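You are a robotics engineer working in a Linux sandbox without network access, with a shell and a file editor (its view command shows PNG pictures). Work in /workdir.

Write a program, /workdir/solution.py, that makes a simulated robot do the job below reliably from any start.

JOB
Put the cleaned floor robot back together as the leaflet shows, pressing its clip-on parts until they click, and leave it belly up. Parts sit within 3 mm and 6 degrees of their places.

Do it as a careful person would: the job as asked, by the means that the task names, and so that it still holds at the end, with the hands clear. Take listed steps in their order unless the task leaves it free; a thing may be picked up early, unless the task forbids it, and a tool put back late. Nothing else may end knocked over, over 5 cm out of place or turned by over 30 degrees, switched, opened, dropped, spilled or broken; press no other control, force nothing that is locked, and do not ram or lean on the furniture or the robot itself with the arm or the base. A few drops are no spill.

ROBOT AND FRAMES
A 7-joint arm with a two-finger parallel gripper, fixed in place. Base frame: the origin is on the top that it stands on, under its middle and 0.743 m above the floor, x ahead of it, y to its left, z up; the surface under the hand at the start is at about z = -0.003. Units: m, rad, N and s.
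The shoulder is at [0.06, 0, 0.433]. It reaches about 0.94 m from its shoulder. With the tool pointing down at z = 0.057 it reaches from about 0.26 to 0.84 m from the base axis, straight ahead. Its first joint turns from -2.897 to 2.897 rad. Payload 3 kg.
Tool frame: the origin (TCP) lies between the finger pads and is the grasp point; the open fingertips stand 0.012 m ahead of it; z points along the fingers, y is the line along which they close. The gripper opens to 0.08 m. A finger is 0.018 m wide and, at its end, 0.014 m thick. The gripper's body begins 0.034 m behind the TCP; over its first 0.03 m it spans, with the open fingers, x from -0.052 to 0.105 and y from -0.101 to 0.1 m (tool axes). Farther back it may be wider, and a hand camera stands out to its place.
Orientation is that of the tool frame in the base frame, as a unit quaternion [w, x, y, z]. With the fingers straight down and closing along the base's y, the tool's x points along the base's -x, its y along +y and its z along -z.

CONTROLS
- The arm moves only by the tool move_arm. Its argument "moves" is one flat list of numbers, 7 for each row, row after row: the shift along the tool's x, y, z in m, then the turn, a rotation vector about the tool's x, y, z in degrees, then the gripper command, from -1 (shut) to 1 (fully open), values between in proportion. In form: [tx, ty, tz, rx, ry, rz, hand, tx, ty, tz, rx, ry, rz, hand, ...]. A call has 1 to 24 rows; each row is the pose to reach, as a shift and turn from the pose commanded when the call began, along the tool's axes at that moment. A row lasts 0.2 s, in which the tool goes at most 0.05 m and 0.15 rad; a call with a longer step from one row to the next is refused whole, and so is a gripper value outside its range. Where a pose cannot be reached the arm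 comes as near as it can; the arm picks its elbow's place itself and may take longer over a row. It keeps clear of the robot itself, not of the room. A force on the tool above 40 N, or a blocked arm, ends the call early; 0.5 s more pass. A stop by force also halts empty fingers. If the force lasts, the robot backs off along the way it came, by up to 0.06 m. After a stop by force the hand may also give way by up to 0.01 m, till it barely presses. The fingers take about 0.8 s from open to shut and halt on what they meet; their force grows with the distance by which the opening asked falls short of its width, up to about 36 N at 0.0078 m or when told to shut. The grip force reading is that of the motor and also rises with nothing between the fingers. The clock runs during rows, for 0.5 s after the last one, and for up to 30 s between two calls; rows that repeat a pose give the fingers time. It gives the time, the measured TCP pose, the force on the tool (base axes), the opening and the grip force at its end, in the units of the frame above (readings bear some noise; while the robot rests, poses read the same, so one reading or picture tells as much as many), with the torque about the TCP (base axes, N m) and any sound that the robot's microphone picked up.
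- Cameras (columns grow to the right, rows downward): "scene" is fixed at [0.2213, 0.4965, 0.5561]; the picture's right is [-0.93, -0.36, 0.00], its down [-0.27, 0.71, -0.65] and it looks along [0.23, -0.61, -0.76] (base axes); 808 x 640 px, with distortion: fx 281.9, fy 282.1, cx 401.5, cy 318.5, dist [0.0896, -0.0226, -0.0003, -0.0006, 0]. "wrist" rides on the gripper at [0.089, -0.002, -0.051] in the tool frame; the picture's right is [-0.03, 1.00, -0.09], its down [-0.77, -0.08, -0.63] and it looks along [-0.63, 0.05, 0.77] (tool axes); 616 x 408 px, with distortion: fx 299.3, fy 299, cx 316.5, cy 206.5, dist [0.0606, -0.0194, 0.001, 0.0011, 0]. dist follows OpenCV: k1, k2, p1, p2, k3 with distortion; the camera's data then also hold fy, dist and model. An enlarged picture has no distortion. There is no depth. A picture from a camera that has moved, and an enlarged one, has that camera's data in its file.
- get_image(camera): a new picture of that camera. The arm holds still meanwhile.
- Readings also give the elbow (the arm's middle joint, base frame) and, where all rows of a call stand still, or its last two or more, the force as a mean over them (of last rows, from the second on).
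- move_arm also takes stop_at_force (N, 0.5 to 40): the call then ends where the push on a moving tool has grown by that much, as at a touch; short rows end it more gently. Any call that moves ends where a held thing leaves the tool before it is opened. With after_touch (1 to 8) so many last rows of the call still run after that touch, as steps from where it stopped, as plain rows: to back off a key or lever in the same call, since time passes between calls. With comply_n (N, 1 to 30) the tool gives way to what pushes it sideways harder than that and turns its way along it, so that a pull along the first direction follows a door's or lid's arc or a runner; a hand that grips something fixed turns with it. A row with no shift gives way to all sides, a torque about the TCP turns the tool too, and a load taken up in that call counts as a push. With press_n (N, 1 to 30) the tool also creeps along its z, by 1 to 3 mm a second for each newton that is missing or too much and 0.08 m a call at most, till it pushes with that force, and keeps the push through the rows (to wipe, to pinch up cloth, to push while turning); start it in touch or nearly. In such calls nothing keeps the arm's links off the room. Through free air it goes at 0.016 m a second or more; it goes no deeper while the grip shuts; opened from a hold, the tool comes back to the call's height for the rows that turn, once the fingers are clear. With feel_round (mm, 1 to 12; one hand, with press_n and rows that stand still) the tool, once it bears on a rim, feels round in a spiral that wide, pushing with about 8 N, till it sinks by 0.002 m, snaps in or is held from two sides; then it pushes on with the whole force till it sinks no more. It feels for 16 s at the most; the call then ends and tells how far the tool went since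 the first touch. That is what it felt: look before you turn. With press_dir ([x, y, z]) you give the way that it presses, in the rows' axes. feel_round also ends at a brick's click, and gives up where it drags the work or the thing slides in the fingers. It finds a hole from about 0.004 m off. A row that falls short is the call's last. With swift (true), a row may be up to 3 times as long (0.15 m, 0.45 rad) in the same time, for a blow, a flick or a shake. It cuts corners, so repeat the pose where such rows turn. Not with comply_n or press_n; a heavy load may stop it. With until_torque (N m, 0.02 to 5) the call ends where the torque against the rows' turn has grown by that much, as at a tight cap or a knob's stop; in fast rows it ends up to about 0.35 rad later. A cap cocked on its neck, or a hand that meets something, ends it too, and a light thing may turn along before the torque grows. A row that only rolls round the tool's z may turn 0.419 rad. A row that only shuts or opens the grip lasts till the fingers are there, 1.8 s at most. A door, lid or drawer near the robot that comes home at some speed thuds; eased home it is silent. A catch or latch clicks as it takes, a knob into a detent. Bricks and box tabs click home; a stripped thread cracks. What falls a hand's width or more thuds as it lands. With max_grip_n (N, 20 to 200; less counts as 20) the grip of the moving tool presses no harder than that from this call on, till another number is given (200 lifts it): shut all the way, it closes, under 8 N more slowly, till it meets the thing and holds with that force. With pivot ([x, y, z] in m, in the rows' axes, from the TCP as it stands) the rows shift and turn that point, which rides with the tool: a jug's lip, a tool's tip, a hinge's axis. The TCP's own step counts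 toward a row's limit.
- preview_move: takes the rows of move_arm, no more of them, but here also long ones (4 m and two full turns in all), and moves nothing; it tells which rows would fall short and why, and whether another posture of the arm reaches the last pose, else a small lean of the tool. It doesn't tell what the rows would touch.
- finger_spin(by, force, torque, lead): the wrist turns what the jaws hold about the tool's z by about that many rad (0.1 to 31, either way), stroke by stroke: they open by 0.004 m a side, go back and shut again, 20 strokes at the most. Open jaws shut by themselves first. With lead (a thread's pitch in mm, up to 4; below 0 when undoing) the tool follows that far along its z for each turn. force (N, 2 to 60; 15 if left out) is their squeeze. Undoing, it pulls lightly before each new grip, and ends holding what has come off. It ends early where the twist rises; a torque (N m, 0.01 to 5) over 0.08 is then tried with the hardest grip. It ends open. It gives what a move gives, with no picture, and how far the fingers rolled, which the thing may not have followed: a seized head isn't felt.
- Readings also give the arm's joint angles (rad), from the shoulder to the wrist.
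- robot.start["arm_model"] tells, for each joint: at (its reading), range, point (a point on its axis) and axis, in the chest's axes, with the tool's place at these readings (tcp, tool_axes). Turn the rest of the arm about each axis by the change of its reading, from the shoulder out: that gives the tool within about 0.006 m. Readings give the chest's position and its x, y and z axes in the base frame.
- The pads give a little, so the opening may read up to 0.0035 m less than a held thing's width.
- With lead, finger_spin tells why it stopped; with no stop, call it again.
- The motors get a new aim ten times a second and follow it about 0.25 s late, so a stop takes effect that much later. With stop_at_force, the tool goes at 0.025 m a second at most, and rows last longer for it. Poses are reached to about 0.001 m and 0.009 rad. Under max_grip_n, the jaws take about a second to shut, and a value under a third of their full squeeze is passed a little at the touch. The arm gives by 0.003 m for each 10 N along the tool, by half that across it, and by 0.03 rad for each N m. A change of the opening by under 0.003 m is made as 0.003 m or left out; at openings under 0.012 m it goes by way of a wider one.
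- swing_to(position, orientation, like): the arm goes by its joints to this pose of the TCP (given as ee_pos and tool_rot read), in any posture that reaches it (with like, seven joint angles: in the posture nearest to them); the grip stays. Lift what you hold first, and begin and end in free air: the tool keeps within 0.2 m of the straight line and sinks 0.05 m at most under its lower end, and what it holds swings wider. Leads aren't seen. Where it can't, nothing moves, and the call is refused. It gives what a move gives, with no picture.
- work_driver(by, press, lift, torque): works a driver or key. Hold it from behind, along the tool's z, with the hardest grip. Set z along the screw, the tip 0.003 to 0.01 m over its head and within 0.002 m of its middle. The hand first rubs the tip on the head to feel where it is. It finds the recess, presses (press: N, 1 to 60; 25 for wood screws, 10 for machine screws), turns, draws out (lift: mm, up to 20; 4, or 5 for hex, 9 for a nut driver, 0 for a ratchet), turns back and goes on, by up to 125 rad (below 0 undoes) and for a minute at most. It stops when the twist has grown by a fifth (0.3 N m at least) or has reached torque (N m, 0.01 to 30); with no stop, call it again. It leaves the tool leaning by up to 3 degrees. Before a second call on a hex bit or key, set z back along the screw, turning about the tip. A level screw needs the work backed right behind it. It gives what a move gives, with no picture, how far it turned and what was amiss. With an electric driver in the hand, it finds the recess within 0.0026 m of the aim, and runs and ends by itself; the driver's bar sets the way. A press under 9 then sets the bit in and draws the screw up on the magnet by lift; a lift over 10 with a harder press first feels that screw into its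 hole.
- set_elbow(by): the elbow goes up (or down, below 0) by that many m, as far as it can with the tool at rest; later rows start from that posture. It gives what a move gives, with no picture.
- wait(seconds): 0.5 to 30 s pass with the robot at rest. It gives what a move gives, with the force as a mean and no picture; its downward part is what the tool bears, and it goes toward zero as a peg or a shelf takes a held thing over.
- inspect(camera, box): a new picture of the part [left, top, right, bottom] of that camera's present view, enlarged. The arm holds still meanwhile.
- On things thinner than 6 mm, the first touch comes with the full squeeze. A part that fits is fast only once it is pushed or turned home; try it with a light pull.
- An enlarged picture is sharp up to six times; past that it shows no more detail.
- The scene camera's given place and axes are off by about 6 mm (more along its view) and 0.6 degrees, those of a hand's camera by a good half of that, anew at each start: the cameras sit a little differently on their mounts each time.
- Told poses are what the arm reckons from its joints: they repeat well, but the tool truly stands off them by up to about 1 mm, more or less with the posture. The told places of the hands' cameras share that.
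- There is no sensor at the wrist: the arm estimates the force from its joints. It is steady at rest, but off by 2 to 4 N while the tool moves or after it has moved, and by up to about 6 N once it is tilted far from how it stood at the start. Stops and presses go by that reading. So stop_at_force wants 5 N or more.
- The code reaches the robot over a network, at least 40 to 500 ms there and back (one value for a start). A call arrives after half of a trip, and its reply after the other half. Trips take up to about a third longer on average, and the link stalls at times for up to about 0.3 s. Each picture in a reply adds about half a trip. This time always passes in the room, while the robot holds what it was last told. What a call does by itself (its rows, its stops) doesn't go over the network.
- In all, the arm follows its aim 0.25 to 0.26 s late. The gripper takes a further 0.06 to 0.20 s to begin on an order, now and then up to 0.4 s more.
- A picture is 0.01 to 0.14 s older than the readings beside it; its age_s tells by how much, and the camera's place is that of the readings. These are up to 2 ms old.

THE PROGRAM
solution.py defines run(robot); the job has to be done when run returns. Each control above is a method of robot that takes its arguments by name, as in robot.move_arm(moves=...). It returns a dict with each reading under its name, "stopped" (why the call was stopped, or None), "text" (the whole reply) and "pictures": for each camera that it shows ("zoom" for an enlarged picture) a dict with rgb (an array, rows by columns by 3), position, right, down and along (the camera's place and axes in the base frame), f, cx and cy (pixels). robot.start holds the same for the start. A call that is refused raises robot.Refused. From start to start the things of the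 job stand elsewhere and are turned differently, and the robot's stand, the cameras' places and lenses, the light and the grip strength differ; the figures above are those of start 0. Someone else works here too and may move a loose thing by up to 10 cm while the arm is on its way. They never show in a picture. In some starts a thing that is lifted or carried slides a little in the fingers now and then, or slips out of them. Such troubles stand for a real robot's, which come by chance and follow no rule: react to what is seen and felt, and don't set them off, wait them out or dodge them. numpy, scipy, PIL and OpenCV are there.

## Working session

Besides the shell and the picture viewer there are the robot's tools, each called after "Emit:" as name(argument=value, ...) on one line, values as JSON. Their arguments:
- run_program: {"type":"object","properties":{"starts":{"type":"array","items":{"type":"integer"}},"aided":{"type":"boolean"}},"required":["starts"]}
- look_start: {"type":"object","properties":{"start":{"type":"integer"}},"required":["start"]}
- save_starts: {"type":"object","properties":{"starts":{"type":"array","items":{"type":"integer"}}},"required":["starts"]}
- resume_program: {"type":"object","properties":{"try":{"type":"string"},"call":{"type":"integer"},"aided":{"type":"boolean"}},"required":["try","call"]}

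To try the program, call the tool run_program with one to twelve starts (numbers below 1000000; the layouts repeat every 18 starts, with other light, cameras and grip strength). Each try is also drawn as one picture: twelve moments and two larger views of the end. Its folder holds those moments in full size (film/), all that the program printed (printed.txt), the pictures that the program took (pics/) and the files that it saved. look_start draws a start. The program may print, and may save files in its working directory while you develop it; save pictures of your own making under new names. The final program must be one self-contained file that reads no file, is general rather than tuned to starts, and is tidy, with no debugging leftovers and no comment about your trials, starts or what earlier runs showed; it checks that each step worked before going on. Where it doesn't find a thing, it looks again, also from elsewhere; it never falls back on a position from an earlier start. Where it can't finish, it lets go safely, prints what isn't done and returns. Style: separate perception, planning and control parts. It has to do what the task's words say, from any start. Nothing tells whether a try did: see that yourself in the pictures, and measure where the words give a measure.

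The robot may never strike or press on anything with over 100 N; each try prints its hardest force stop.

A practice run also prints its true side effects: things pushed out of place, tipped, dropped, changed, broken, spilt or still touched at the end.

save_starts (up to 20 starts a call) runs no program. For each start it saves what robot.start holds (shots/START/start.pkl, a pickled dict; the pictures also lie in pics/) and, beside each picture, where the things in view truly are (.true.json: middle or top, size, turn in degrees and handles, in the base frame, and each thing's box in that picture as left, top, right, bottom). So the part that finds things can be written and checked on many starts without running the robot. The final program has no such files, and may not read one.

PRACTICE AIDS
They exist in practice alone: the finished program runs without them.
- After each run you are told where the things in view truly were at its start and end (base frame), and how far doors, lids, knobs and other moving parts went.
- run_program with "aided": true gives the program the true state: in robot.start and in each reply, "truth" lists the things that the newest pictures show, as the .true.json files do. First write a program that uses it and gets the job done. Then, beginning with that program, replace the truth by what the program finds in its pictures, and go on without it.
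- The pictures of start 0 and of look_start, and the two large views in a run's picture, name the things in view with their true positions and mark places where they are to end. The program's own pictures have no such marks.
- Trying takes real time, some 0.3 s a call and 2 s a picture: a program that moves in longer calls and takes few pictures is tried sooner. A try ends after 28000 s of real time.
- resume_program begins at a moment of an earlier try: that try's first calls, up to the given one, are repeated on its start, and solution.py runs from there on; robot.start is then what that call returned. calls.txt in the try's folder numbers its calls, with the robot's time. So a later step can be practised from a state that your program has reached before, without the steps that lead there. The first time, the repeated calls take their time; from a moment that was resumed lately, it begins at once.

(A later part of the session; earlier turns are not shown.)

View /workdir/v.png

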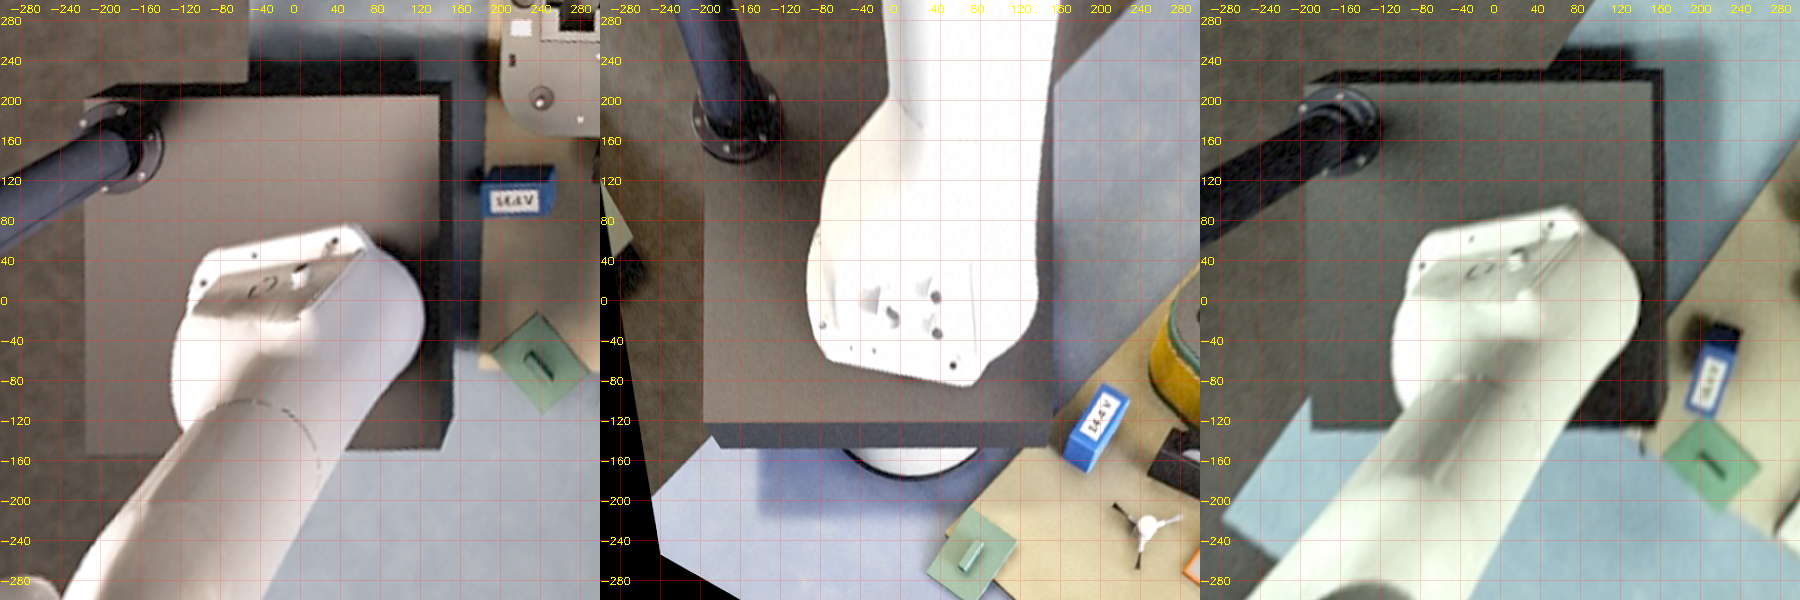

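```bash
cd /workdir; ls; ls src dev runs; wc -l src/* dev/*.py; cat src/a_geometry.py src/b_models.py
```

```text
all.txt
dev
m0.png
m1.png
m2.png
pics
runs
shots
solution.py
src
start0
v.png
v0.png
v1.png
v2.png
dev:
m1.py
m2.py
m3.py
m4.py
meas.py
mount7.npy
rep.py
util.py
xlib.py

runs:
002_start1
003_start7
005_start7
006_start7
007_start7
008_start7
009_start7

src:
a_geometry.py
b_models.py
c_fitting.py
  126 src/a_geometry.py
  200 src/b_models.py
  183 src/c_fitting.py
   15 dev/m1.py
   18 dev/m2.py
   15 dev/m3.py
   11 dev/m4.py
   35 dev/meas.py
    8 dev/rep.py
   51 dev/util.py
   82 dev/xlib.py
  744 total
"""Reassembles the floor robot in the order of its leaflet.

Perception fits edge models of the body and its parts to pictures of the hand camera, which
it calibrates on the body. Planning picks reachable, collision-free views, grasps and paths.
Control moves the arm. The job part strings these together and checks every step.
"""
from dataclasses import dataclass, field
from itertools import product

import cv2
import numpy as np

# ======================================================================================
# Geometry
# ======================================================================================

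MM = 1e-3
EX, EY, EZ = np.eye(3)


def unit(v):
    v = np.asarray(v, float)
    return v / np.maximum(np.linalg.norm(v, axis=-1, keepdims=True), 1e-12)


def rotation(vector):
    return cv2.Rodrigues(np.asarray(vector, float))[0]


def rotation_vector(matrix):
    """Axis times angle of a rotation matrix, exact for small angles too."""
    half = 0.5 * (matrix - matrix.T)[[2, 0, 1], [1, 2, 0]]
    if np.trace(matrix) > 2.9999:
        return half
    return cv2.Rodrigues(np.ascontiguousarray(matrix))[0].ravel()


def frame(position=(0, 0, 0), axes=None, yaw=0.0):
    """4 x 4 pose from a position and either a rotation matrix or a turn about z."""
    pose = np.eye(4)
    pose[:3, :3] = rotation(EZ * yaw) if axes is None else axes
    pose[:3, 3] = position
    return pose


def inverse(pose):
    return frame(-pose[:3, :3].T @ pose[:3, 3], pose[:3, :3].T)


def transform(pose, points):
    return np.asarray(points, float) @ pose[:3, :3].T + pose[:3, 3]


def shifted(pose, shift):
    return frame(pose[:3, 3] + shift, pose[:3, :3])


def yaw_of(pose):
    return np.arctan2(pose[1, 0], pose[0, 0])


def tilt_of(pose):
    return np.arccos(np.clip(pose[2, 2], -1, 1))


def wrap(angle, period=2 * np.pi):
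    return (angle + period / 2) % period - period / 2


def distance(a, b):
    return np.linalg.norm(a[:3, 3] - b[:3, 3])


def angle_between(a, b):
    return np.arccos(np.clip((np.sum(a[:3, :3] * b[:3, :3]) - 1) / 2, -1, 1))


def swing(start, end):
    """Rotation vector of the shortest turn from one unit vector to another."""
    axis = np.cross(start, end)
    return unit(axis) * np.arctan2(np.linalg.norm(axis), np.dot(start, end))


@dataclass
class Solid:
    """A box, or a cylinder about its z, given by its pose and half sizes."""
    pose: np.ndarray
    half: np.ndarray
    cylinder: bool = False

    def placed(self, pose, scale=1.0):
        local = frame(self.pose[:3, 3] * scale, self.pose[:3, :3])
        return Solid(pose @ local, self.half * scale, self.cylinder)

    def corners(self):
        return transform(self.pose, np.array(list(product((-1, 1), repeat=3))) * self.half)

    def gap(self, points):
        """Signed distance of points from the surface."""
        local = np.abs((points - self.pose[:3, 3]) @ self.pose[:3, :3])
        over = local - self.half
        if self.cylinder:
            over = np.c_[np.hypot(local[:, 0], local[:, 1]) - self.half[0], over[:, 2]]
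        return np.linalg.norm(np.maximum(over, 0), axis=1) + np.minimum(over.max(1), 0)

    def hides(self, points, eye, grow=0.0):
        """Which points have this solid between them and the eye."""
        start = (points - self.pose[:3, 3]) @ self.pose[:3, :3]
        way = (eye - points) @ self.pose[:3, :3] + 1e-12
        half = self.half + grow
        low, high = (-half - start) / way, (half - start) / way
        enter, leave = np.minimum(low, high).max(1), np.maximum(low, high).min(1)
        if self.cylinder:
            a = (way[:, :2] ** 2).sum(1)
            b = (way[:, :2] * start[:, :2]).sum(1)
            root = np.sqrt(np.maximum(b * b - a * ((start[:, :2] ** 2).sum(1) - half[0] ** 2), 0))
            enter, leave = np.maximum(enter, (-b - root) / a), np.minimum(leave, (root - b) / a)
        return (enter < leave) & (leave > 0) & (enter < 1)


def block(x, y, z):
    """Axis-aligned solid from three ranges in mm."""
    ranges = np.array([x, y, z], float) * MM
    return Solid(frame(ranges.mean(1)), np.abs(ranges[:, 1] - ranges[:, 0]) / 2)


# ======================================================================================
# Models of the kit, in mm at nominal size; one common scale is measured on the body
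# ======================================================================================

class Shape:
    """Sampled edges and solids of a rigid thing. Its origin is the middle of its underside.

    A sample has a point, a tangent, the normals of the faces on either side, the radius to
    which the edge is rounded, a side (for a cylinder's outline), a contrast (1 where the
    inside of a flat outline is the brighter side, -1 the darker, 0 either) and a weight.
    """

    def __init__(self, spacing=2.0):
        self.spacing = spacing
        self.samples = np.zeros((0, 18))
        self.solids = []

    def _add(self, points, tangent, face_a, face_b, radius=0.0, side=0, contrast=0, weight=1.0,
             owner=-1):
        rows = np.zeros((len(points), 18))
        rows[:, 0:3], rows[:, 3:6], rows[:, 6:9], rows[:, 9:12] = points * MM, tangent, face_a, face_b
        rows[:, 12:] = radius * MM, side, contrast, weight * self.spacing, owner, len(self.samples)
        self.samples = np.vstack([self.samples, rows])

    def line(self, start, end, face_a=EZ, face_b=EZ, **traits):
        start, end = np.array(start, float), np.array(end, float)
        count = int((np.linalg.norm(end - start) - 1) / self.spacing)
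        if count > 0:
            along = (np.arange(count) - (count - 1) / 2)[:, None] * self.spacing
            tangent = unit(end - start)
            self._add((start + end) / 2 + along * tangent, tangent, face_a, face_b, **traits)
        return self

    def outline(self, corners, z, **traits):
        """A flat, closed polygon, given anticlockwise."""
        for a, b in zip(corners, corners[1:] + corners[:1]):
            self.line((*a, z), (*b, z), **traits)
        return self

    def rectangle(self, centre, size, **traits):
        (x, y, z), w, h = centre, size[0] / 2, size[1] / 2
        corners = [(x - w, y - h), (x + w, y - h), (x + w, y + h), (x - w, y + h)]
        return self.outline(corners, z, **traits)

    def _spokes(self, radius, axes, arc=(0, 2 * np.pi)):
        count = max(10, int(radius * (arc[1] - arc[0]) / self.spacing))
        angle = arc[0] + (np.arange(count)[:, None] + 0.5) * (arc[1] - arc[0]) / count
        return np.cos(angle) * axes[:, 0] + np.sin(angle) * axes[:, 1]

    def circle(self, centre, radius, arc=(0, 2 * np.pi), **traits):
        out = self._spokes(radius, np.eye(3), arc)
        self._add(centre + out * radius, np.cross(EZ, out), EZ, EZ, **traits)
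        return self

    def box(self, centre, size, radius=0.0, yaw=0.0, weight=1.0):
        axes = rotation(EZ * yaw).T
        core = axes * (np.array(size)[:, None] / 2 - radius)
        for k, a, b in product(range(3), (-1, 1), (-1, 1)):
            i, j = (k + 1) % 3, (k + 2) % 3
            middle = centre + a * core[i] + b * core[j]
            self.line(middle - core[k], middle + core[k], a * axes[i], b * axes[j],
                      radius=radius, weight=weight, owner=len(self.solids))
        self.solids.append(Solid(frame(np.array(centre) * MM, yaw=yaw), np.array(size) * MM / 2))
        return self

    def cylinder(self, centre, axis, diameter, length, radius=0.0, weight=1.0, flank=1.0):
        axes = rotation(swing(EZ, axis))
        out = self._spokes(diameter / 2, axes)
        reach = axis * (length / 2 - radius)
        for end in (-1, 1):
            self._add(centre + end * reach + out * (diameter / 2 - radius), np.cross(axis, out),
                      out, end * axis, radius=radius, weight=weight, owner=len(self.solids))
            self.line(centre - reach, centre + reach, radius=diameter / 2, side=end,
                      weight=weight * flank, owner=len(self.solids))
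        half = np.array([diameter, diameter, length]) * MM / 2
        self.solids.append(Solid(frame(np.array(centre) * MM, axes), half, True))
        return self

    def dome(self, centre, radius, weight=1.0):
        out = self._spokes(radius, np.eye(3))
        self._add(centre + 0 * out, np.cross(EZ, out), out, EZ, radius=radius, weight=weight,
                  owner=len(self.solids))
        self.solids.append(Solid(frame(np.array(centre) * MM), np.full(3, 0.8 * radius * MM), True))
        return self

    def seen_from(self, eye):
        """Visible samples for an eye in this shape's frame: their indices, points and weights."""
        rows = self.samples
        points, tangent, face_a, face_b = rows[:, 0:3], rows[:, 3:6], rows[:, 6:9], rows[:, 9:12]
        radius, side, _, weight, owner = rows[:, 12:17].T
        sight = eye - points
        across = np.cross(tangent, sight)
        clear = np.linalg.norm(across, axis=1) > 1.5 * radius
        away = np.where(clear, np.linalg.norm(across, axis=1), 1.0)
        sees_a, sees_b = (sight * face_a).sum(1) > 0, (sight * face_b).sum(1) > 0
        outward = np.where(side != 0, side, np.sign((across * (face_a + face_b)).sum(1)))
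        crease = sees_a & sees_b & (side == 0)
        grazing = unit(across) * (outward / np.sqrt(1 - (radius / away) ** 2))[:, None]
        points = points + radius[:, None] * np.where(crease[:, None], unit(face_a + face_b), grazing)
        weight = np.where(crease, weight / (1 + (radius / (0.5 * MM)) ** 2), weight)
        visible = (sees_a | sees_b | (side != 0)) & (weight > 0) & clear
        for k, solid in enumerate(self.solids):
            visible &= (owner == k) | ~solid.hides(points, eye, -0.15 * MM)
        index = np.flatnonzero(visible)
        return index, points[index], weight[index]


DECK = 66.0


def body_shape():
    shape = Shape(spacing=3.0)
    shape.rectangle((0, 82, DECK), (110.8, 50.9))
    shape.rectangle((0, 12, DECK), (159.0, 74.9))
    shape.rectangle((0, 12, DECK - 3), (152, 61.9), contrast=-1)
    shape.rectangle((0, -70.1, DECK), (94.9, 74.9))
    half = [(13.9, -104.6), (13.9, -89.5), (38.4, -89.5), (38.4, -50.7), (13.9, -50.7), (13.9, -35.7)]
    shape.outline(half + [(-x, y) for x, y in half[::-1]], DECK - 3, contrast=-1)
    shape.rectangle((98.2, 98.1, DECK + 0.2), (50.3, 32.4), contrast=1)
    shape.circle((0, -127.3, DECK), 14.4)
    for side in (-1, 1):
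        shape.rectangle((side * 126.2, 12, DECK), (31.8, 83.8))
        shape.rectangle((side * 93.1, 12, DECK), (17.8, 30.8))
        shape.rectangle((side * 34, -128.2, DECK + 0.6), (16.3, 20.3))
        shape.circle((side * 108.1, -104.2, DECK + 1.3), 13)
        for x, y in ((130.1, 76.1), (68, 64.1), (62.1, -44.1), (130.2, -62.1)):
            shape.circle((side * x, y, DECK + 0.4), 2.9, weight=0.5)
        shape.circle((side * 108.1, -104.2, DECK + 11.2), 2.9, weight=0.5)
        shape.circle((side * 60, 129.1, DECK + 8), 2.9, weight=0.5)
    return shape


def battery_shape():
    return Shape().box((0, 0, 19), (76, 38, 38), 2.5).rectangle((0, 0, 38), (52.5, 23.5), contrast=1)


def cover_shape():
    return Shape().box((0, 0, 1.5), (94, 74, 3), 0.7).box((0, 0, 9), (40, 12, 12), 2)


def roller_shape():
    shape = Shape().cylinder((0, 0, 16), EX, 26, 146, 1, flank=0.2)
    for end in (-1, 1):
        shape.cylinder((end * 86.25, 0, 16), EX, 7, 26.5, weight=2)
    return shape


def clip_shape():
    return Shape(1.0).box((0, 0, 9), (30, 17, 18), 1.2)


def guard_shape():
    shape = Shape().box((0, 0, 17.3), (14, 32, 11.4), 2).box((0, 0, 10.6), (16, 62, 2), 0.3, weight=0.5)
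    for side in (-1, 1):
        shape.box((0, side * 33.5, 5.25), (158, 7, 10.5), 0.6)
        shape.box((side * 77, 0, 5.25), (4.2, 60, 10.5), 0.6)
        shape.box((side * 42, 0, 10.6), (4, 62, 2), 0.3, weight=0.5)
    return shape


def wheel_shape():
    shape = Shape().box((0, 0, 22), (82.9, 30.9, 44), 1.7)
    return shape.cylinder((0, 0, 34), EY, 63, 18, 1, weight=0.3, flank=0)


def dust_box_shape():
    shape = Shape().box((0, 0, 23), (110, 50, 46), 0.3)
    return shape.rectangle((0, 0, 46), (104.4, 44.4))


def mesh_shape():
    shape = Shape().box((0, 0, 2.4), (102, 42, 4.8), 0.8).box((0, 0, 11.5), (32, 8, 13), 1.5)
    return shape.rectangle((0, 0, 4.8), (94, 34))


def filter_shape():
    shape = Shape().box((0, 0, 11.1), (110, 50, 9.8), 1.1).box((0, 0, 3), (103, 43, 6), 0.5, weight=0.5)
    return shape.rectangle((0, 0, 16.7), (101.4, 42), contrast=1, weight=0.5)


def mop_shape():
    return Shape().box((0, 0, 13.4), (190, 32, 5.2), 2).box((0, 0, 5.4), (190, 32, 10.8), weight=0.5)


def side_brush_shape():
    shape = Shape(1.0).cylinder((0, 0, 13), EZ, 24, 5.6, 1.3).cylinder((0, 0, 5.2), EZ, 24, 10.4)
    for yaw in np.radians([0, 120, 240]):
        turn = rotation(EZ * yaw)
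        shape.box(turn @ (18, 0, 5.6), (16, 5, 3.6), 0.8, yaw)
        for side in (-1, 1):
            ends = [turn @ (28, -side * 0.9, 5.5), turn @ (50, -side * 3.6, 5.5)]
            shape.line(*ends[::side], contrast=-1, weight=0.3)
    return shape


def caster_shape():
    shape = Shape(1.0).cylinder((0, 0, 12), EZ, 27.8, 24, 2)
    return shape.circle((0, 0, 32.4), 5, weight=0.5).dome((0, 0, 22.5), 11, 0.5)
```

```bash
cd /workdir; cat src/c_fitting.py; cat dev/xlib.py
```

```text
# ======================================================================================
# Perception: pictures and model fitting
# ======================================================================================

def told_pose(picture):
    """The camera's pose as the robot reports it."""
    u, _, vt = np.linalg.svd(np.c_[picture["right"], picture["down"], picture["along"]])
    return frame(picture["position"], u @ vt)


class View:
    """An undistorted picture. `mount` is the shared correction of the camera's told pose,
    `screens` are solids in the base frame that may hide things."""

    def __init__(self, picture, mount, screens=()):
        self.rgb = np.asarray(picture["rgb"])
        self.f, self.centre = picture["f"], np.array([picture["cx"], picture["cy"]])
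        self.told, self.mount, self.screens = told_pose(picture), mount, list(screens)
        self._blurred = {}

    @property
    def pose(self):
        return self.told @ self.mount

    def project(self, points):
        """Pixels and depths of points in the base frame."""
        local = transform(inverse(self.pose), points)
        depth = np.maximum(local[..., 2], 1e-6)
        return local[..., :2] / depth[..., None] * self.f + self.centre, depth

    def shows(self, points, border=3):
        pixels, _ = self.project(points)
        size = np.array(self.rgb.shape[1::-1])
        inside = ((pixels > border) & (pixels < size - 1 - border)).all(1)
        for solid in self.screens:
            inside[inside] = ~solid.hides(points[inside], self.pose[:3, 3])
        return inside

    def tones(self, blur):
        """Square-root tones, which even out the grain, smoothed by about `blur` pixels."""
        level = int(np.clip(np.round(2 * np.log2(max(blur, 0.5))), -1, 8))
        if level not in self._blurred:
            tones = np.sqrt((self.rgb.astype(np.float32) + 8) / 263)
            self._blurred[level] = cv2.GaussianBlur(tones, (0, 0), 2 ** (level / 2))
        return self._blurred[level]


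def sample(image, pixels):
    flat = pixels.reshape(len(pixels), -1, 2).astype(np.float32)
    values = cv2.remap(image, flat, None, cv2.INTER_LINEAR, borderMode=cv2.BORDER_REPLICATE)
    return values.reshape(pixels.shape[:-1] + image.shape[2:])


class EdgeMatch:
    """Picture edges found across the visible edges of a shape, within `reach` metres of them."""
    STEPS = 10

    def __init__(self, view, shape, pose, scale, reach, screens):
        eye = view.pose[:3, 3]
        index, local, weight = shape.seen_from(transform(inverse(pose), eye) / scale)
        points = transform(pose, local * scale)
        keep = view.shows(points)
        for solid in screens:
            keep &= ~solid.hides(points, eye, MM)
        self.view, self.index, self.points = view, index[keep], points[keep]
        self.in_sight = weight[keep].sum() / max(weight.sum(), 1e-9)
        self.weight = weight[keep]
        if keep.any():
            self._search(shape.samples[self.index], pose, reach)

    def _search(self, rows, pose, reach):
        view = self.view
        pixels, depth = view.project(self.points)
        self.pixel_size = depth / view.f
        along = view.project(self.points + 1e-4 * rows[:, 3:6] @ pose[:3, :3].T)[0] - pixels
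        self.weight = self.weight * np.minimum(np.linalg.norm(along, axis=1) * self.pixel_size / 1e-4, 1)
        along = unit(along)
        normal = np.c_[-along[:, 1], along[:, 0]]
        self.in_camera = np.c_[normal, -(normal * (pixels - view.centre)).sum(1) / view.f]
        self.direction = self.in_camera @ view.pose[:3, :3].T

        step = np.maximum(reach / self.STEPS / self.pixel_size, 0.6)
        ticks = np.arange(-self.STEPS - 2, self.STEPS + 3)
        grid = (ticks[:, None, None] * normal[:, None, None]
                + np.array([-3, -1.5, 0, 1.5, 3])[:, None] * along[:, None, None])
        profile = sample(view.tones(0.8 * np.median(step)),
                         pixels[:, None, None] + grid * step[:, None, None, None]).mean(2)
        change = profile[:, 2:] - profile[:, :-2]
        slope = np.sqrt((change ** 2).mean(2))
        before, middle, after = slope[:, :-2], slope[:, 1:-1], slope[:, 2:]
        peak = (middle >= before) & (middle > after) & (change[:, 1:-1].sum(2) * rows[:, 14:15] <= 0)
        fine = 0.5 * (after - before) / np.maximum(2 * middle - before - after, 1e-9)
        self.offset = (ticks[2:-2] + np.clip(fine, -0.5, 0.5)) * (step * self.pixel_size)[:, None]
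        self.strength = (peak * middle ** 2 / (middle ** 2 + 0.015 ** 2)
                         * np.sqrt(middle / (middle.max(1, keepdims=True) + 1e-9)))

    def pull(self, moved, spread):
        """Per sample that has moved by `moved`: how far off its edge is and how sure that is."""
        spread = np.hypot(spread, 0.5 * self.pixel_size)
        gap = self.offset - np.reshape(moved, (-1, 1))
        vote = self.strength * np.exp(-0.5 * (gap / spread[:, None]) ** 2)
        total = vote.sum(1)
        return (vote * gap).sum(1) / (total + 1e-9), total / (total + 0.15), spread


@dataclass
class Fit:
    """A fitted pose; `support` is the share of the visible edges that the pictures bear out."""
    pose: np.ndarray
    scale: float
    support: float = 0.0
    in_sight: float = 0.0
    matches: list = field(default_factory=list)


FLAT = (0.02, 0.02, 0.005, 0.003, 0.003, 0.3)
FREE = (0.02, 0.02, 0.01, 0.15, 0.15, 0.3)
MOUNT_SLACK = (0.004, 0.004, 0.004, 0.008, 0.008, 0.008)
STATION_SLACK = 0.25 * MM


def fit_shape(shape, views, pose, scale, slack=FREE, reaches=(6, 4, 2.5, 1.5, 0.8), screens=(),
              scale_slack=0.0, calibrate=False):
    """Moves a shape's pose till its edges lie on those in the views.

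    `slack` is how far the pose may be off along and about the base's axes, `reaches` are the search
    widths in mm. With `calibrate` the camera mount shared by the views is corrected too.
    Each place from which pictures were taken may be off a little, as the arm's poses are.
    """
    places = [tuple(np.round(view.told[:3, 3] / 0.005)) for view in views]
    stations = list(dict.fromkeys(places))
    prior = np.r_[slack, scale_slack, np.array(MOUNT_SLACK) * calibrate,
                  [STATION_SLACK * (len(stations) > 1)] * (3 * len(stations))]
    total = np.zeros(len(prior))
    for reach in reaches:
        matches, jacobians = [], []
        for view, place in zip(views, places):
            match = EdgeMatch(view, shape, pose, scale, reach * MM, screens)
            if len(match.index):
                matches.append(match)
                jacobians.append(edge_jacobian(match, pose, scale, stations.index(place), len(prior)) * prior)
        if not matches:
            return Fit(pose, scale)
        step = np.zeros(len(prior))
        for spread in reach * MM * np.array([0.5, 0.5, 0.4, 0.33, 0.27, 0.22, 0.22]):
            normal, force = np.eye(len(prior)), -(total + step)
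            for match, jacobian in zip(matches, jacobians):
                gap, sure, noise = match.pull(jacobian @ step, spread)
                weighted = jacobian.T * (match.weight * sure / noise ** 2 / 8)
                normal, force = normal + weighted @ jacobian, force + weighted @ gap
            step += np.linalg.solve(normal, force)
        total += step
        step = step * prior
        pose = frame(pose[:3, 3] + step[:3], rotation(step[3:6]) @ pose[:3, :3])
        scale += step[6]
        if calibrate:
            views[0].mount[:] = views[0].mount @ frame(step[7:10], rotation(step[10:13]))
    return judge(shape, views, pose, scale, screens, max(reaches[-1], 1.5))


def edge_jacobian(match, pose, scale, station, size):
    """How the samples move across their edges with pose, scale, camera mount and station."""
    lever = match.points - pose[:3, 3]
    in_camera = transform(inverse(match.view.pose), match.points)
    jacobian = np.zeros((len(lever), size))
    jacobian[:, :13] = np.c_[match.direction, np.cross(lever, match.direction),
                             (lever * match.direction).sum(1) / scale,
                             -match.in_camera, -np.cross(in_camera, match.in_camera)]
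    jacobian[:, 13 + 3 * station:16 + 3 * station] = match.direction
    return jacobian


def judge(shape, views, pose, scale, screens=(), reach=1.5):
    """How well the views bear out a shape at a pose."""
    matches = [EdgeMatch(view, shape, pose, scale, reach * MM, screens) for view in views]
    matches = [match for match in matches if len(match.index)]
    if not matches:
        return Fit(pose, scale)
    found = sum((match.pull(0.0, 0.2 * reach * MM)[1] * match.weight).sum() for match in matches)
    support = 1.15 * found / sum(match.weight.sum() for match in matches)
    return Fit(pose, scale, support, max(match.in_sight for match in matches), matches)


import numpy as np, cv2, pickle, time
from scipy.spatial.transform import Rotation as Rot
def Rz(a): return Rot.from_rotvec([0,0,a]).as_matrix()
def down(yaw): return Rz(yaw)@np.diag([-1.,1,-1])
def unit(v): v=np.asarray(v,float); return v/np.linalg.norm(v)
class Arm:
    def __init__(s,robot):
        s.r=robot; s.take(robot.start); s.g=1.0 if s.last['width']>0.078 else -1.0
        w=robot.start['pictures'].get('wrist') if robot.start.get('pictures') else None
        if w is None: w=robot.get_image(camera='wrist')['pictures']['wrist']
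        s.w=w
        s.cp=s.R.T@(w['position']-s.p); s.cR=s.R.T@np.c_[w['right'],w['down'],w['along']]
        s.cR=Rot.from_matrix(s.cR).as_matrix()
    def take(s,r):
        s.last=r
        s.p=np.array(r['ee_pos']); s.R=Rot.from_quat(r['tool_rot'],scalar_first=True).as_matrix(); return r
    def go(s,p,R=None,g=None,step=0.045,hold=0,**kw):
        R=s.R if R is None else R
        if g is not None: s.g=g
        while True:
            t=s.R.T@(np.array(p)-s.p); w=Rot.from_matrix(s.R.T@R).as_rotvec()
            n=int(max(1,np.ceil(np.linalg.norm(t)/step),np.ceil(np.linalg.norm(w)/0.14)))
            m=min(n,24-hold)
            rows=[[*(t*k/n),*np.degrees(w*k/n),s.g] for k in range(1,m+1)]
            rows+=[rows[-1]]*hold
            r=s.take(s.r.move_arm(moves=[float(x) for x in np.ravel(rows)],**kw))
            if m==n or r['stopped']: return r
    def campose(s,target,d,dist,yaw):
        d=unit(d); right=down(yaw)[:,1]; right=unit(right-d*(right@d)); C=np.c_[right,np.cross(d,right),d]
        R=C@s.cR.T; return np.array(target)-d*dist-R@s.cp,R
    def look(s,target,d,dist,yaw):
        return s.go(*s.campose(target,d,dist,yaw))
    def proj(s,P):
        q=(s.R@s.cR).T@(np.array(P)-s.p-s.R@s.cp); w=s.w
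        r2=(q[0]**2+q[1]**2)/q[2]**2; k=1+w['dist'][0]*r2+w['dist'][1]*r2*r2
        return np.array([w['cx']+w['f']*k*q[0]/q[2],w['cy']+w['f']*k*q[1]/q[2]]),q[2]
    def zoom(s,P,half):
        u,z=s.proj(P); h=max(34,half*s.w['f']/z); wd=h*616/408
        return s.r.inspect(camera='wrist',box=[int(max(0,u[0]-wd)),int(max(0,u[1]-h)),int(min(616,u[0]+wd)),int(min(408,u[1]+h))])
    def travel(s,p,R,g=None):
        if g is not None: s.g=g
        A=polar(s.p,s.R);B=polar(np.array(p),R)
        n=2
        while True:
            path=[unpolar(A+(B-A)*k/n) for k in range(n+1)]
            d=max(max(np.linalg.norm(a[0]-b[0])/0.047,Rot.from_matrix(a[1].T@b[1]).magnitude()/0.14) for a,b in zip(path,path[1:]))
            if d<=1: break
            n=int(np.ceil(n*d))
        path=path[1:]
        while path:
            rows=[[*(s.R.T@(q-s.p)),*np.degrees(Rot.from_matrix(s.R.T@Q).as_rotvec()),s.g] for q,Q in path[:20]]
            path=path[20:]
            r=s.take(s.r.move_arm(moves=[float(x) for x in np.ravel(rows)]))
            if r['stopped']: print(r['text'][:300]); return r
            if path: return s.travel(p,R)
        return r
def polar(p,R):
    az=np.arctan2(p[1],p[0]-.06); Q=Rz(-az)@R; ax=np.cross([0,0,-1],Q[:,2]); n=np.linalg.norm(ax)
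    w=ax/max(n,1e-12)*np.arctan2(n,-Q[2,2]); Q=Rot.from_rotvec(-w).as_matrix()@Q
    rel=(np.arctan2(-Q[1,0],-Q[0,0])-np.pi/4+np.pi)%(2*np.pi)-np.pi+np.pi/4
    return np.array([np.hypot(p[1],p[0]-.06),az,p[2],w[0],w[1],rel])
def unpolar(c):
    return np.array([.06+c[0]*np.cos(c[1]),c[0]*np.sin(c[1]),c[2]]),Rz(c[1])@Rot.from_rotvec([c[3],c[4],0]).as_matrix()@down(c[5])
class Kin:
    def __init__(s,m,chest):
        s.at=np.array(m['at']);s.rng=np.array(m['range']);s.pt=np.array(m['point'])+chest;s.ax=np.array([unit(a) for a in m['axis']])
        s.tcp=np.array(m['tcp'])+chest;s.R0=np.array(m['tool_axes']).T
    def fk(s,q):
        R=np.eye(3);t=np.zeros(3);P=[];A=[]
        for i in range(7):
            P.append(R@s.pt[i]+t);A.append(R@s.ax[i])
            Q=cv2.Rodrigues(s.ax[i]*(q[i]-s.at[i]))[0]
            t=R@(s.pt[i]-Q@s.pt[i])+t;R=R@Q
        return R@s.tcp+t,R@s.R0,np.array(P),np.array(A)
    def ik(s,p,R):
        c=polar(p,R);q=np.array([c[1],0.4,0,2.1,0,0.5,-c[5]]);W=np.array([1,1,.6,1,.3,1,1])
        for it in range(80):
            t,Q,P,A=s.fk(q);e=np.r_[p-t,0.3*cv2.Rodrigues(R@Q.T)[0].ravel()]
            if np.linalg.norm(e)<1e-4:break
            J=np.r_[np.cross(A,t-P).T,0.3*A.T]*W
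            d=W*(J.T@np.linalg.solve(J@J.T+1e-4*np.eye(6),e));q=np.clip(q+d*min(1,.4/abs(d).max()),s.rng[:,0],s.rng[:,1])
        return q,np.linalg.norm(e)
```

```bash
cd /workdir; cat dev/util.py dev/meas.py dev/rep.py; cat shots/0/pics/*scene.true.json | head -c 2500
```

```text
import numpy as np, cv2, json, pickle
def load(path):
    c=json.load(open(path.replace('.png','')+'.json'))
    c={k:(np.array(v) if isinstance(v,list) else v) for k,v in c.items()}
    c['rgb']=cv2.imread(path.replace('.png','')+'.png')[:,:,::-1].copy(); return c
def ray(c,uv):
    uv=np.array(uv,float).reshape(-1,1,2)
    K=np.array([[c['f'],0,c['cx']],[0,c.get('fy',c['f']),c['cy']],[0,0,1]])
    n=cv2.undistortPoints(uv,K,np.array(c.get('dist',np.zeros(5)),float)).reshape(-1,2)
    return n[:,:1]*c['right']+n[:,1:]*c['down']+c['along']
def onz(c,uv,z):
    d=ray(c,uv); return c['position']+d*((z-c['position'][2])/d[:,2:])
def proj(c,P):
    P=np.array(P,float).reshape(-1,3)-c['position']
    q=np.c_[P@c['right'],P@c['down'],P@c['along']]
    K=np.array([[c['f'],0,c['cx']],[0,c.get('fy',c['f']),c['cy']],[0,0,1]])
    return cv2.projectPoints(q,np.zeros(3),np.zeros(3),K,np.array(c.get('dist',np.zeros(5)),float))[0].reshape(-1,2)
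def tri(obs):
    A=np.zeros((3,3));b=np.zeros(3)
    for c,uv in obs:
        d=ray(c,uv)[0];d/=np.linalg.norm(d);M=np.eye(3)-np.outer(d,d);A+=M;b+=M@c['position']
    return np.linalg.solve(A,b)
def montage(files,cols,out,gamma=1.0,scale=1):
    ims=[cv2.imread(f) if isinstance(f,str) else f for f in files]
    h=max(i.shape[0] for i in ims);w=max(i.shape[1] for i in ims)
    M=np.zeros((h*((len(ims)+cols-1)//cols),w*cols,3),np.uint8)
    for k,i in enumerate(ims):
        M[k//cols*h:k//cols*h+i.shape[0],k%cols*w:k%cols*w+i.shape[1]]=i
    M=(255*(M/255.)**gamma).astype(np.uint8)
    if scale!=1: M=cv2.resize(M,None,fx=scale,fy=scale,interpolation=cv2.INTER_AREA if scale<1 else cv2.INTER_CUBIC)
    cv2.imwrite(out,M)
def ortho(cs,origin,ex,ey,w,h,res):
    "image with x right, y up, centred at origin"
    X,Y=np.meshgrid((np.arange(int(w/res))+.5)*res-w/2,h/2-(np.arange(int(h/res))+.5)*res)
    P=np.array(origin)+X[...,None]*np.array(ex)+Y[...,None]*np.array(ey)
    out=np.zeros(X.shape+(3,),np.uint8)
    for c in cs:
        Q=P-c['position'];z=Q@c['along'];u=(Q@c['right']/z*c['f']+c['cx']).astype('f4');v=(Q@c['down']/z*c['f']+c['cy']).astype('f4')
        m=(u>0)&(v>0)&(u<c['rgb'].shape[1]-1)&(v<c['rgb'].shape[0]-1)
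        out[m]=cv2.remap(c['rgb'],u,v,cv2.INTER_CUBIC)[m]
    return out[:,:,::-1].copy()
def grid(im,res,step=0.01):
    h,w=im.shape[:2];o=im.copy()
    for k in range(-30,31):
        x=int(w/2+k*step/res);y=int(h/2-k*step/res)
        cv2.line(o,(x,0),(x,h),(0,0,255),1);cv2.line(o,(0,y),(w,y),(0,0,255),1)
    o=cv2.addWeighted(o,.25,im,.75,0)
    for k in range(-30,31):
        x=int(w/2+k*step/res);y=int(h/2-k*step/res)
        cv2.putText(o,str(round(k*step*1000)),(x-10,12),0,.35,(0,255,255),1);cv2.putText(o,str(round(k*step*1000)),(0,y+4),0,.35,(0,255,255),1)
    return o
import sys,glob;sys.path.insert(0,'dev')
from util import *
for f in sorted(glob.glob('src/[a-z]_*.py')): exec(compile(open(f).read(),f,'exec'))
np.set_printoptions(precision=2,suppress=True,linewidth=200)
def draw(fit,spread=0.3e-3,up=1):
    out=[]
    for m in fit.matches:
        im=cv2.resize(m.view.rgb[:,:,::-1],None,fx=up,fy=up,interpolation=cv2.INTER_CUBIC); px,_=m.view.project(m.points); s=m.pull(0,spread)[1]
        for p,k,w in zip(px,s,m.weight):
            cv2.circle(im,tuple(int(v) for v in np.round(((p+.5)*up-.5)*16)),14,(0,255,0) if k>.5 else (0,0,255),-1,cv2.LINE_AA,4)
        out.append(im)
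    return out
def edge_report(shape,fit,views,reach=1.5,minw=5):
    # per station translation refit, then per edge offsets
    G={}
    st={}
    for v in views: st.setdefault(tuple(np.round(v.told[:3,3]/.01)),[]).append(v)
    for vs in st.values():
        f=fit_shape(shape,vs,fit.pose,fit.scale,(3e-4,3e-4,1e-4,1e-4,1e-4,1e-4),(1,.8))
        print('  station shift',(f.pose[:3,3]-fit.pose[:3,3])*1e3,round(f.support,2))
        for v in vs:
            m=EdgeMatch(v,shape,f.pose,f.scale,reach*MM,())
            if not len(m.index): continue
            rows=shape.samples[m.index]; d=m.direction@f.pose[:3,:3]*f.scale
            for g in np.unique(rows[:,17]):
                k=rows[:,17]==g; G.setdefault(int(g),[]).append((rows[k],d[k],m.offset[k],m.strength[k],m.weight[k]))
    for g in sorted(G):
        rows,d,off,S,w=[np.concatenate(x) for x in zip(*G[g])]
        al=shape.samples[shape.samples[:,17]==g]; c=al[:,:3].mean(0); circ=np.linalg.norm(al[:,3:6].mean(0))<.95
        J=np.c_[d,(d*unit(rows[:,:3]-c)).sum(1)] if circ else d
        x=np.zeros(J.shape[1])
        for sp in np.array([.6,.6,.5,.4,.3,.3,.2,.2,.2])*reach/1.5*MM:
            gap=off-(J@x)[:,None];v=S*np.exp(-.5*(gap/sp)**2);t=v.sum(1);r=(v*gap).sum(1)/(t+1e-9);u=t/(t+.15)*w
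            x+=np.linalg.solve((J.T*u)@J+np.eye(len(x))*.01*u.sum()+1e-9*np.eye(len(x)),(J.T*u)@r-.01*u.sum()*x)
        if w.sum()>minw and abs(x).max()>2.5e-4: print('circ' if circ else 'line',(c*1e3).round(1),'r%.1f'%(np.linalg.norm(al[0,:3]-c)*1e3) if circ else 'xyz'[np.argmax(abs(al[0,3:6]))],x*1e3,'sup %.2f'%(u.sum()/w.sum()))
class Ed:
    def __init__(s,f): s.f=f; s.s=open(f).read()
    def __call__(s,a,b):
        assert s.s.count(a)==1,(s.s.count(a),a)
        s.s=s.s.replace(a,b); open(s.f,'w').write(s.s)
    def between(s,a,b,t):
        i=s.s.index(a); j=s.s.index(b,i+1) if b else len(s.s)
        s.s=s.s[:i]+t+s.s[j:]; open(s.f,'w').write(s.s)
{"time_s": 0.0, "things": [{"name": "floor robot body", "centre": [0.36, -0.066, 0.042], "size": [0.291, 0.291, 0.075], "yaw": -104.0, "tilt": 0, "foot_top_z": [0.004, 0.079], "box": [358, 236, 495, 345]}, {"name": "battery pack", "centre": [0.142, -0.341, 0.023], "size": [0.074, 0.037, 0.037], "yaw": -88.0, "tilt": 0, "foot_top_z": [0.004, 0.041], "box": [510, 236, 528, 260]}, {"name": "brush roller", "centre": [0.436, 0.285, 0.02], "size": [0.193, 0.031, 0.031], "yaw": -101.0, "tilt": 5, "foot_top_z": [0.003, 0.036], "box": [304, 353, 369, 431]}, {"name": "dust box", "centre": [0.251, 0.36, 0.027], "size": [0.107, 0.048, 0.045], "yaw": 92.0, "tilt": 0, "foot_top_z": [0.004, 0.049], "box": [387, 420, 435, 502]}, {"name": "mesh screen", "centre": [0.369, -0.314, 0.013], "size": [0.099, 0.041, 0.017], "yaw": 74.0, "tilt": 0, "foot_top_z": [0.004, 0.022], "box": [438, 233, 459, 247]}, {"name": "pleated filter", "centre": [0.273, -0.498, 0.013], "size": [0.107, 0.048, 0.016], "yaw": 73.0, "tilt": 0, "foot_top_z": [0.004, 0.021], "box": [472, 208, 499, 229]}, {"name": "battery cover", "centre": [0.119, -0.445, 0.012], "size":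 [0.091, 0.072, 0.015], "yaw": 148.0, "tilt": 0, "foot_top_z": [0.004, 0.019], "box": [510, 226, 547, 247]}, {"name": "brush guard", "centre": [0.531, 0.272, 0.015], "size": [0.153, 0.072, 0.022], "yaw": -80.0, "tilt": 0, "foot_top_z": [0.004, 0.027], "box": [271, 340, 333, 409]}, {"name": "axle clip", "centre": [0.322, 0.283, 0.013], "size": [0.016, 0.029, 0.017], "yaw": 91.0, "tilt": 0, "foot_top_z": [0.004, 0.022], "box": [382, 399, 398, 415]}, {"name": "wheel module", "centre": [0.356, 0.151, 0.036], "size": [0.03, 0.08, 0.064], "yaw": -128.0, "tilt": 0, "foot_top_z": [0.004, 0.068], "box": [385, 328, 414, 368]}, {"name": "side brush", "centre": [0.279, 0.201, 0.012], "size": [0.075, 0.086, 0.016], "yaw": 47.0, "tilt": 0, "foot_top_z": [0.004, 0.02], "box": [408, 361, 449, 391]}, {"name": "axle clip", "centre": [0.331, 0.388, 0.013], "size": [0.016, 0.029, 0.017], "yaw": 87.0, "tilt": 0, "foot_top_z": [0.004, 0.022], "box": [353, 450, 373, 470]}, {"name": "wheel module", "centre": [0.297, -0.247, 0.036], "size": [0.03, 0.08, 0.064], "yaw": -133.0, "tilt": 0, "foot_top_z": [0.004, 0.068], "box": [452, 240, 476, 257]}, {"name": "side brush", "centre": [0.282, -0.337, 0.012], "size": [0.075, 0.086, 0.016], "yaw": -7.0, "tilt": 0, "foot_top_z": [0.004, 0.02], "box": [462, 239, 488, 254]}, {"name": "ball caster", "centre": [0.358, 0.248, 0.
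```

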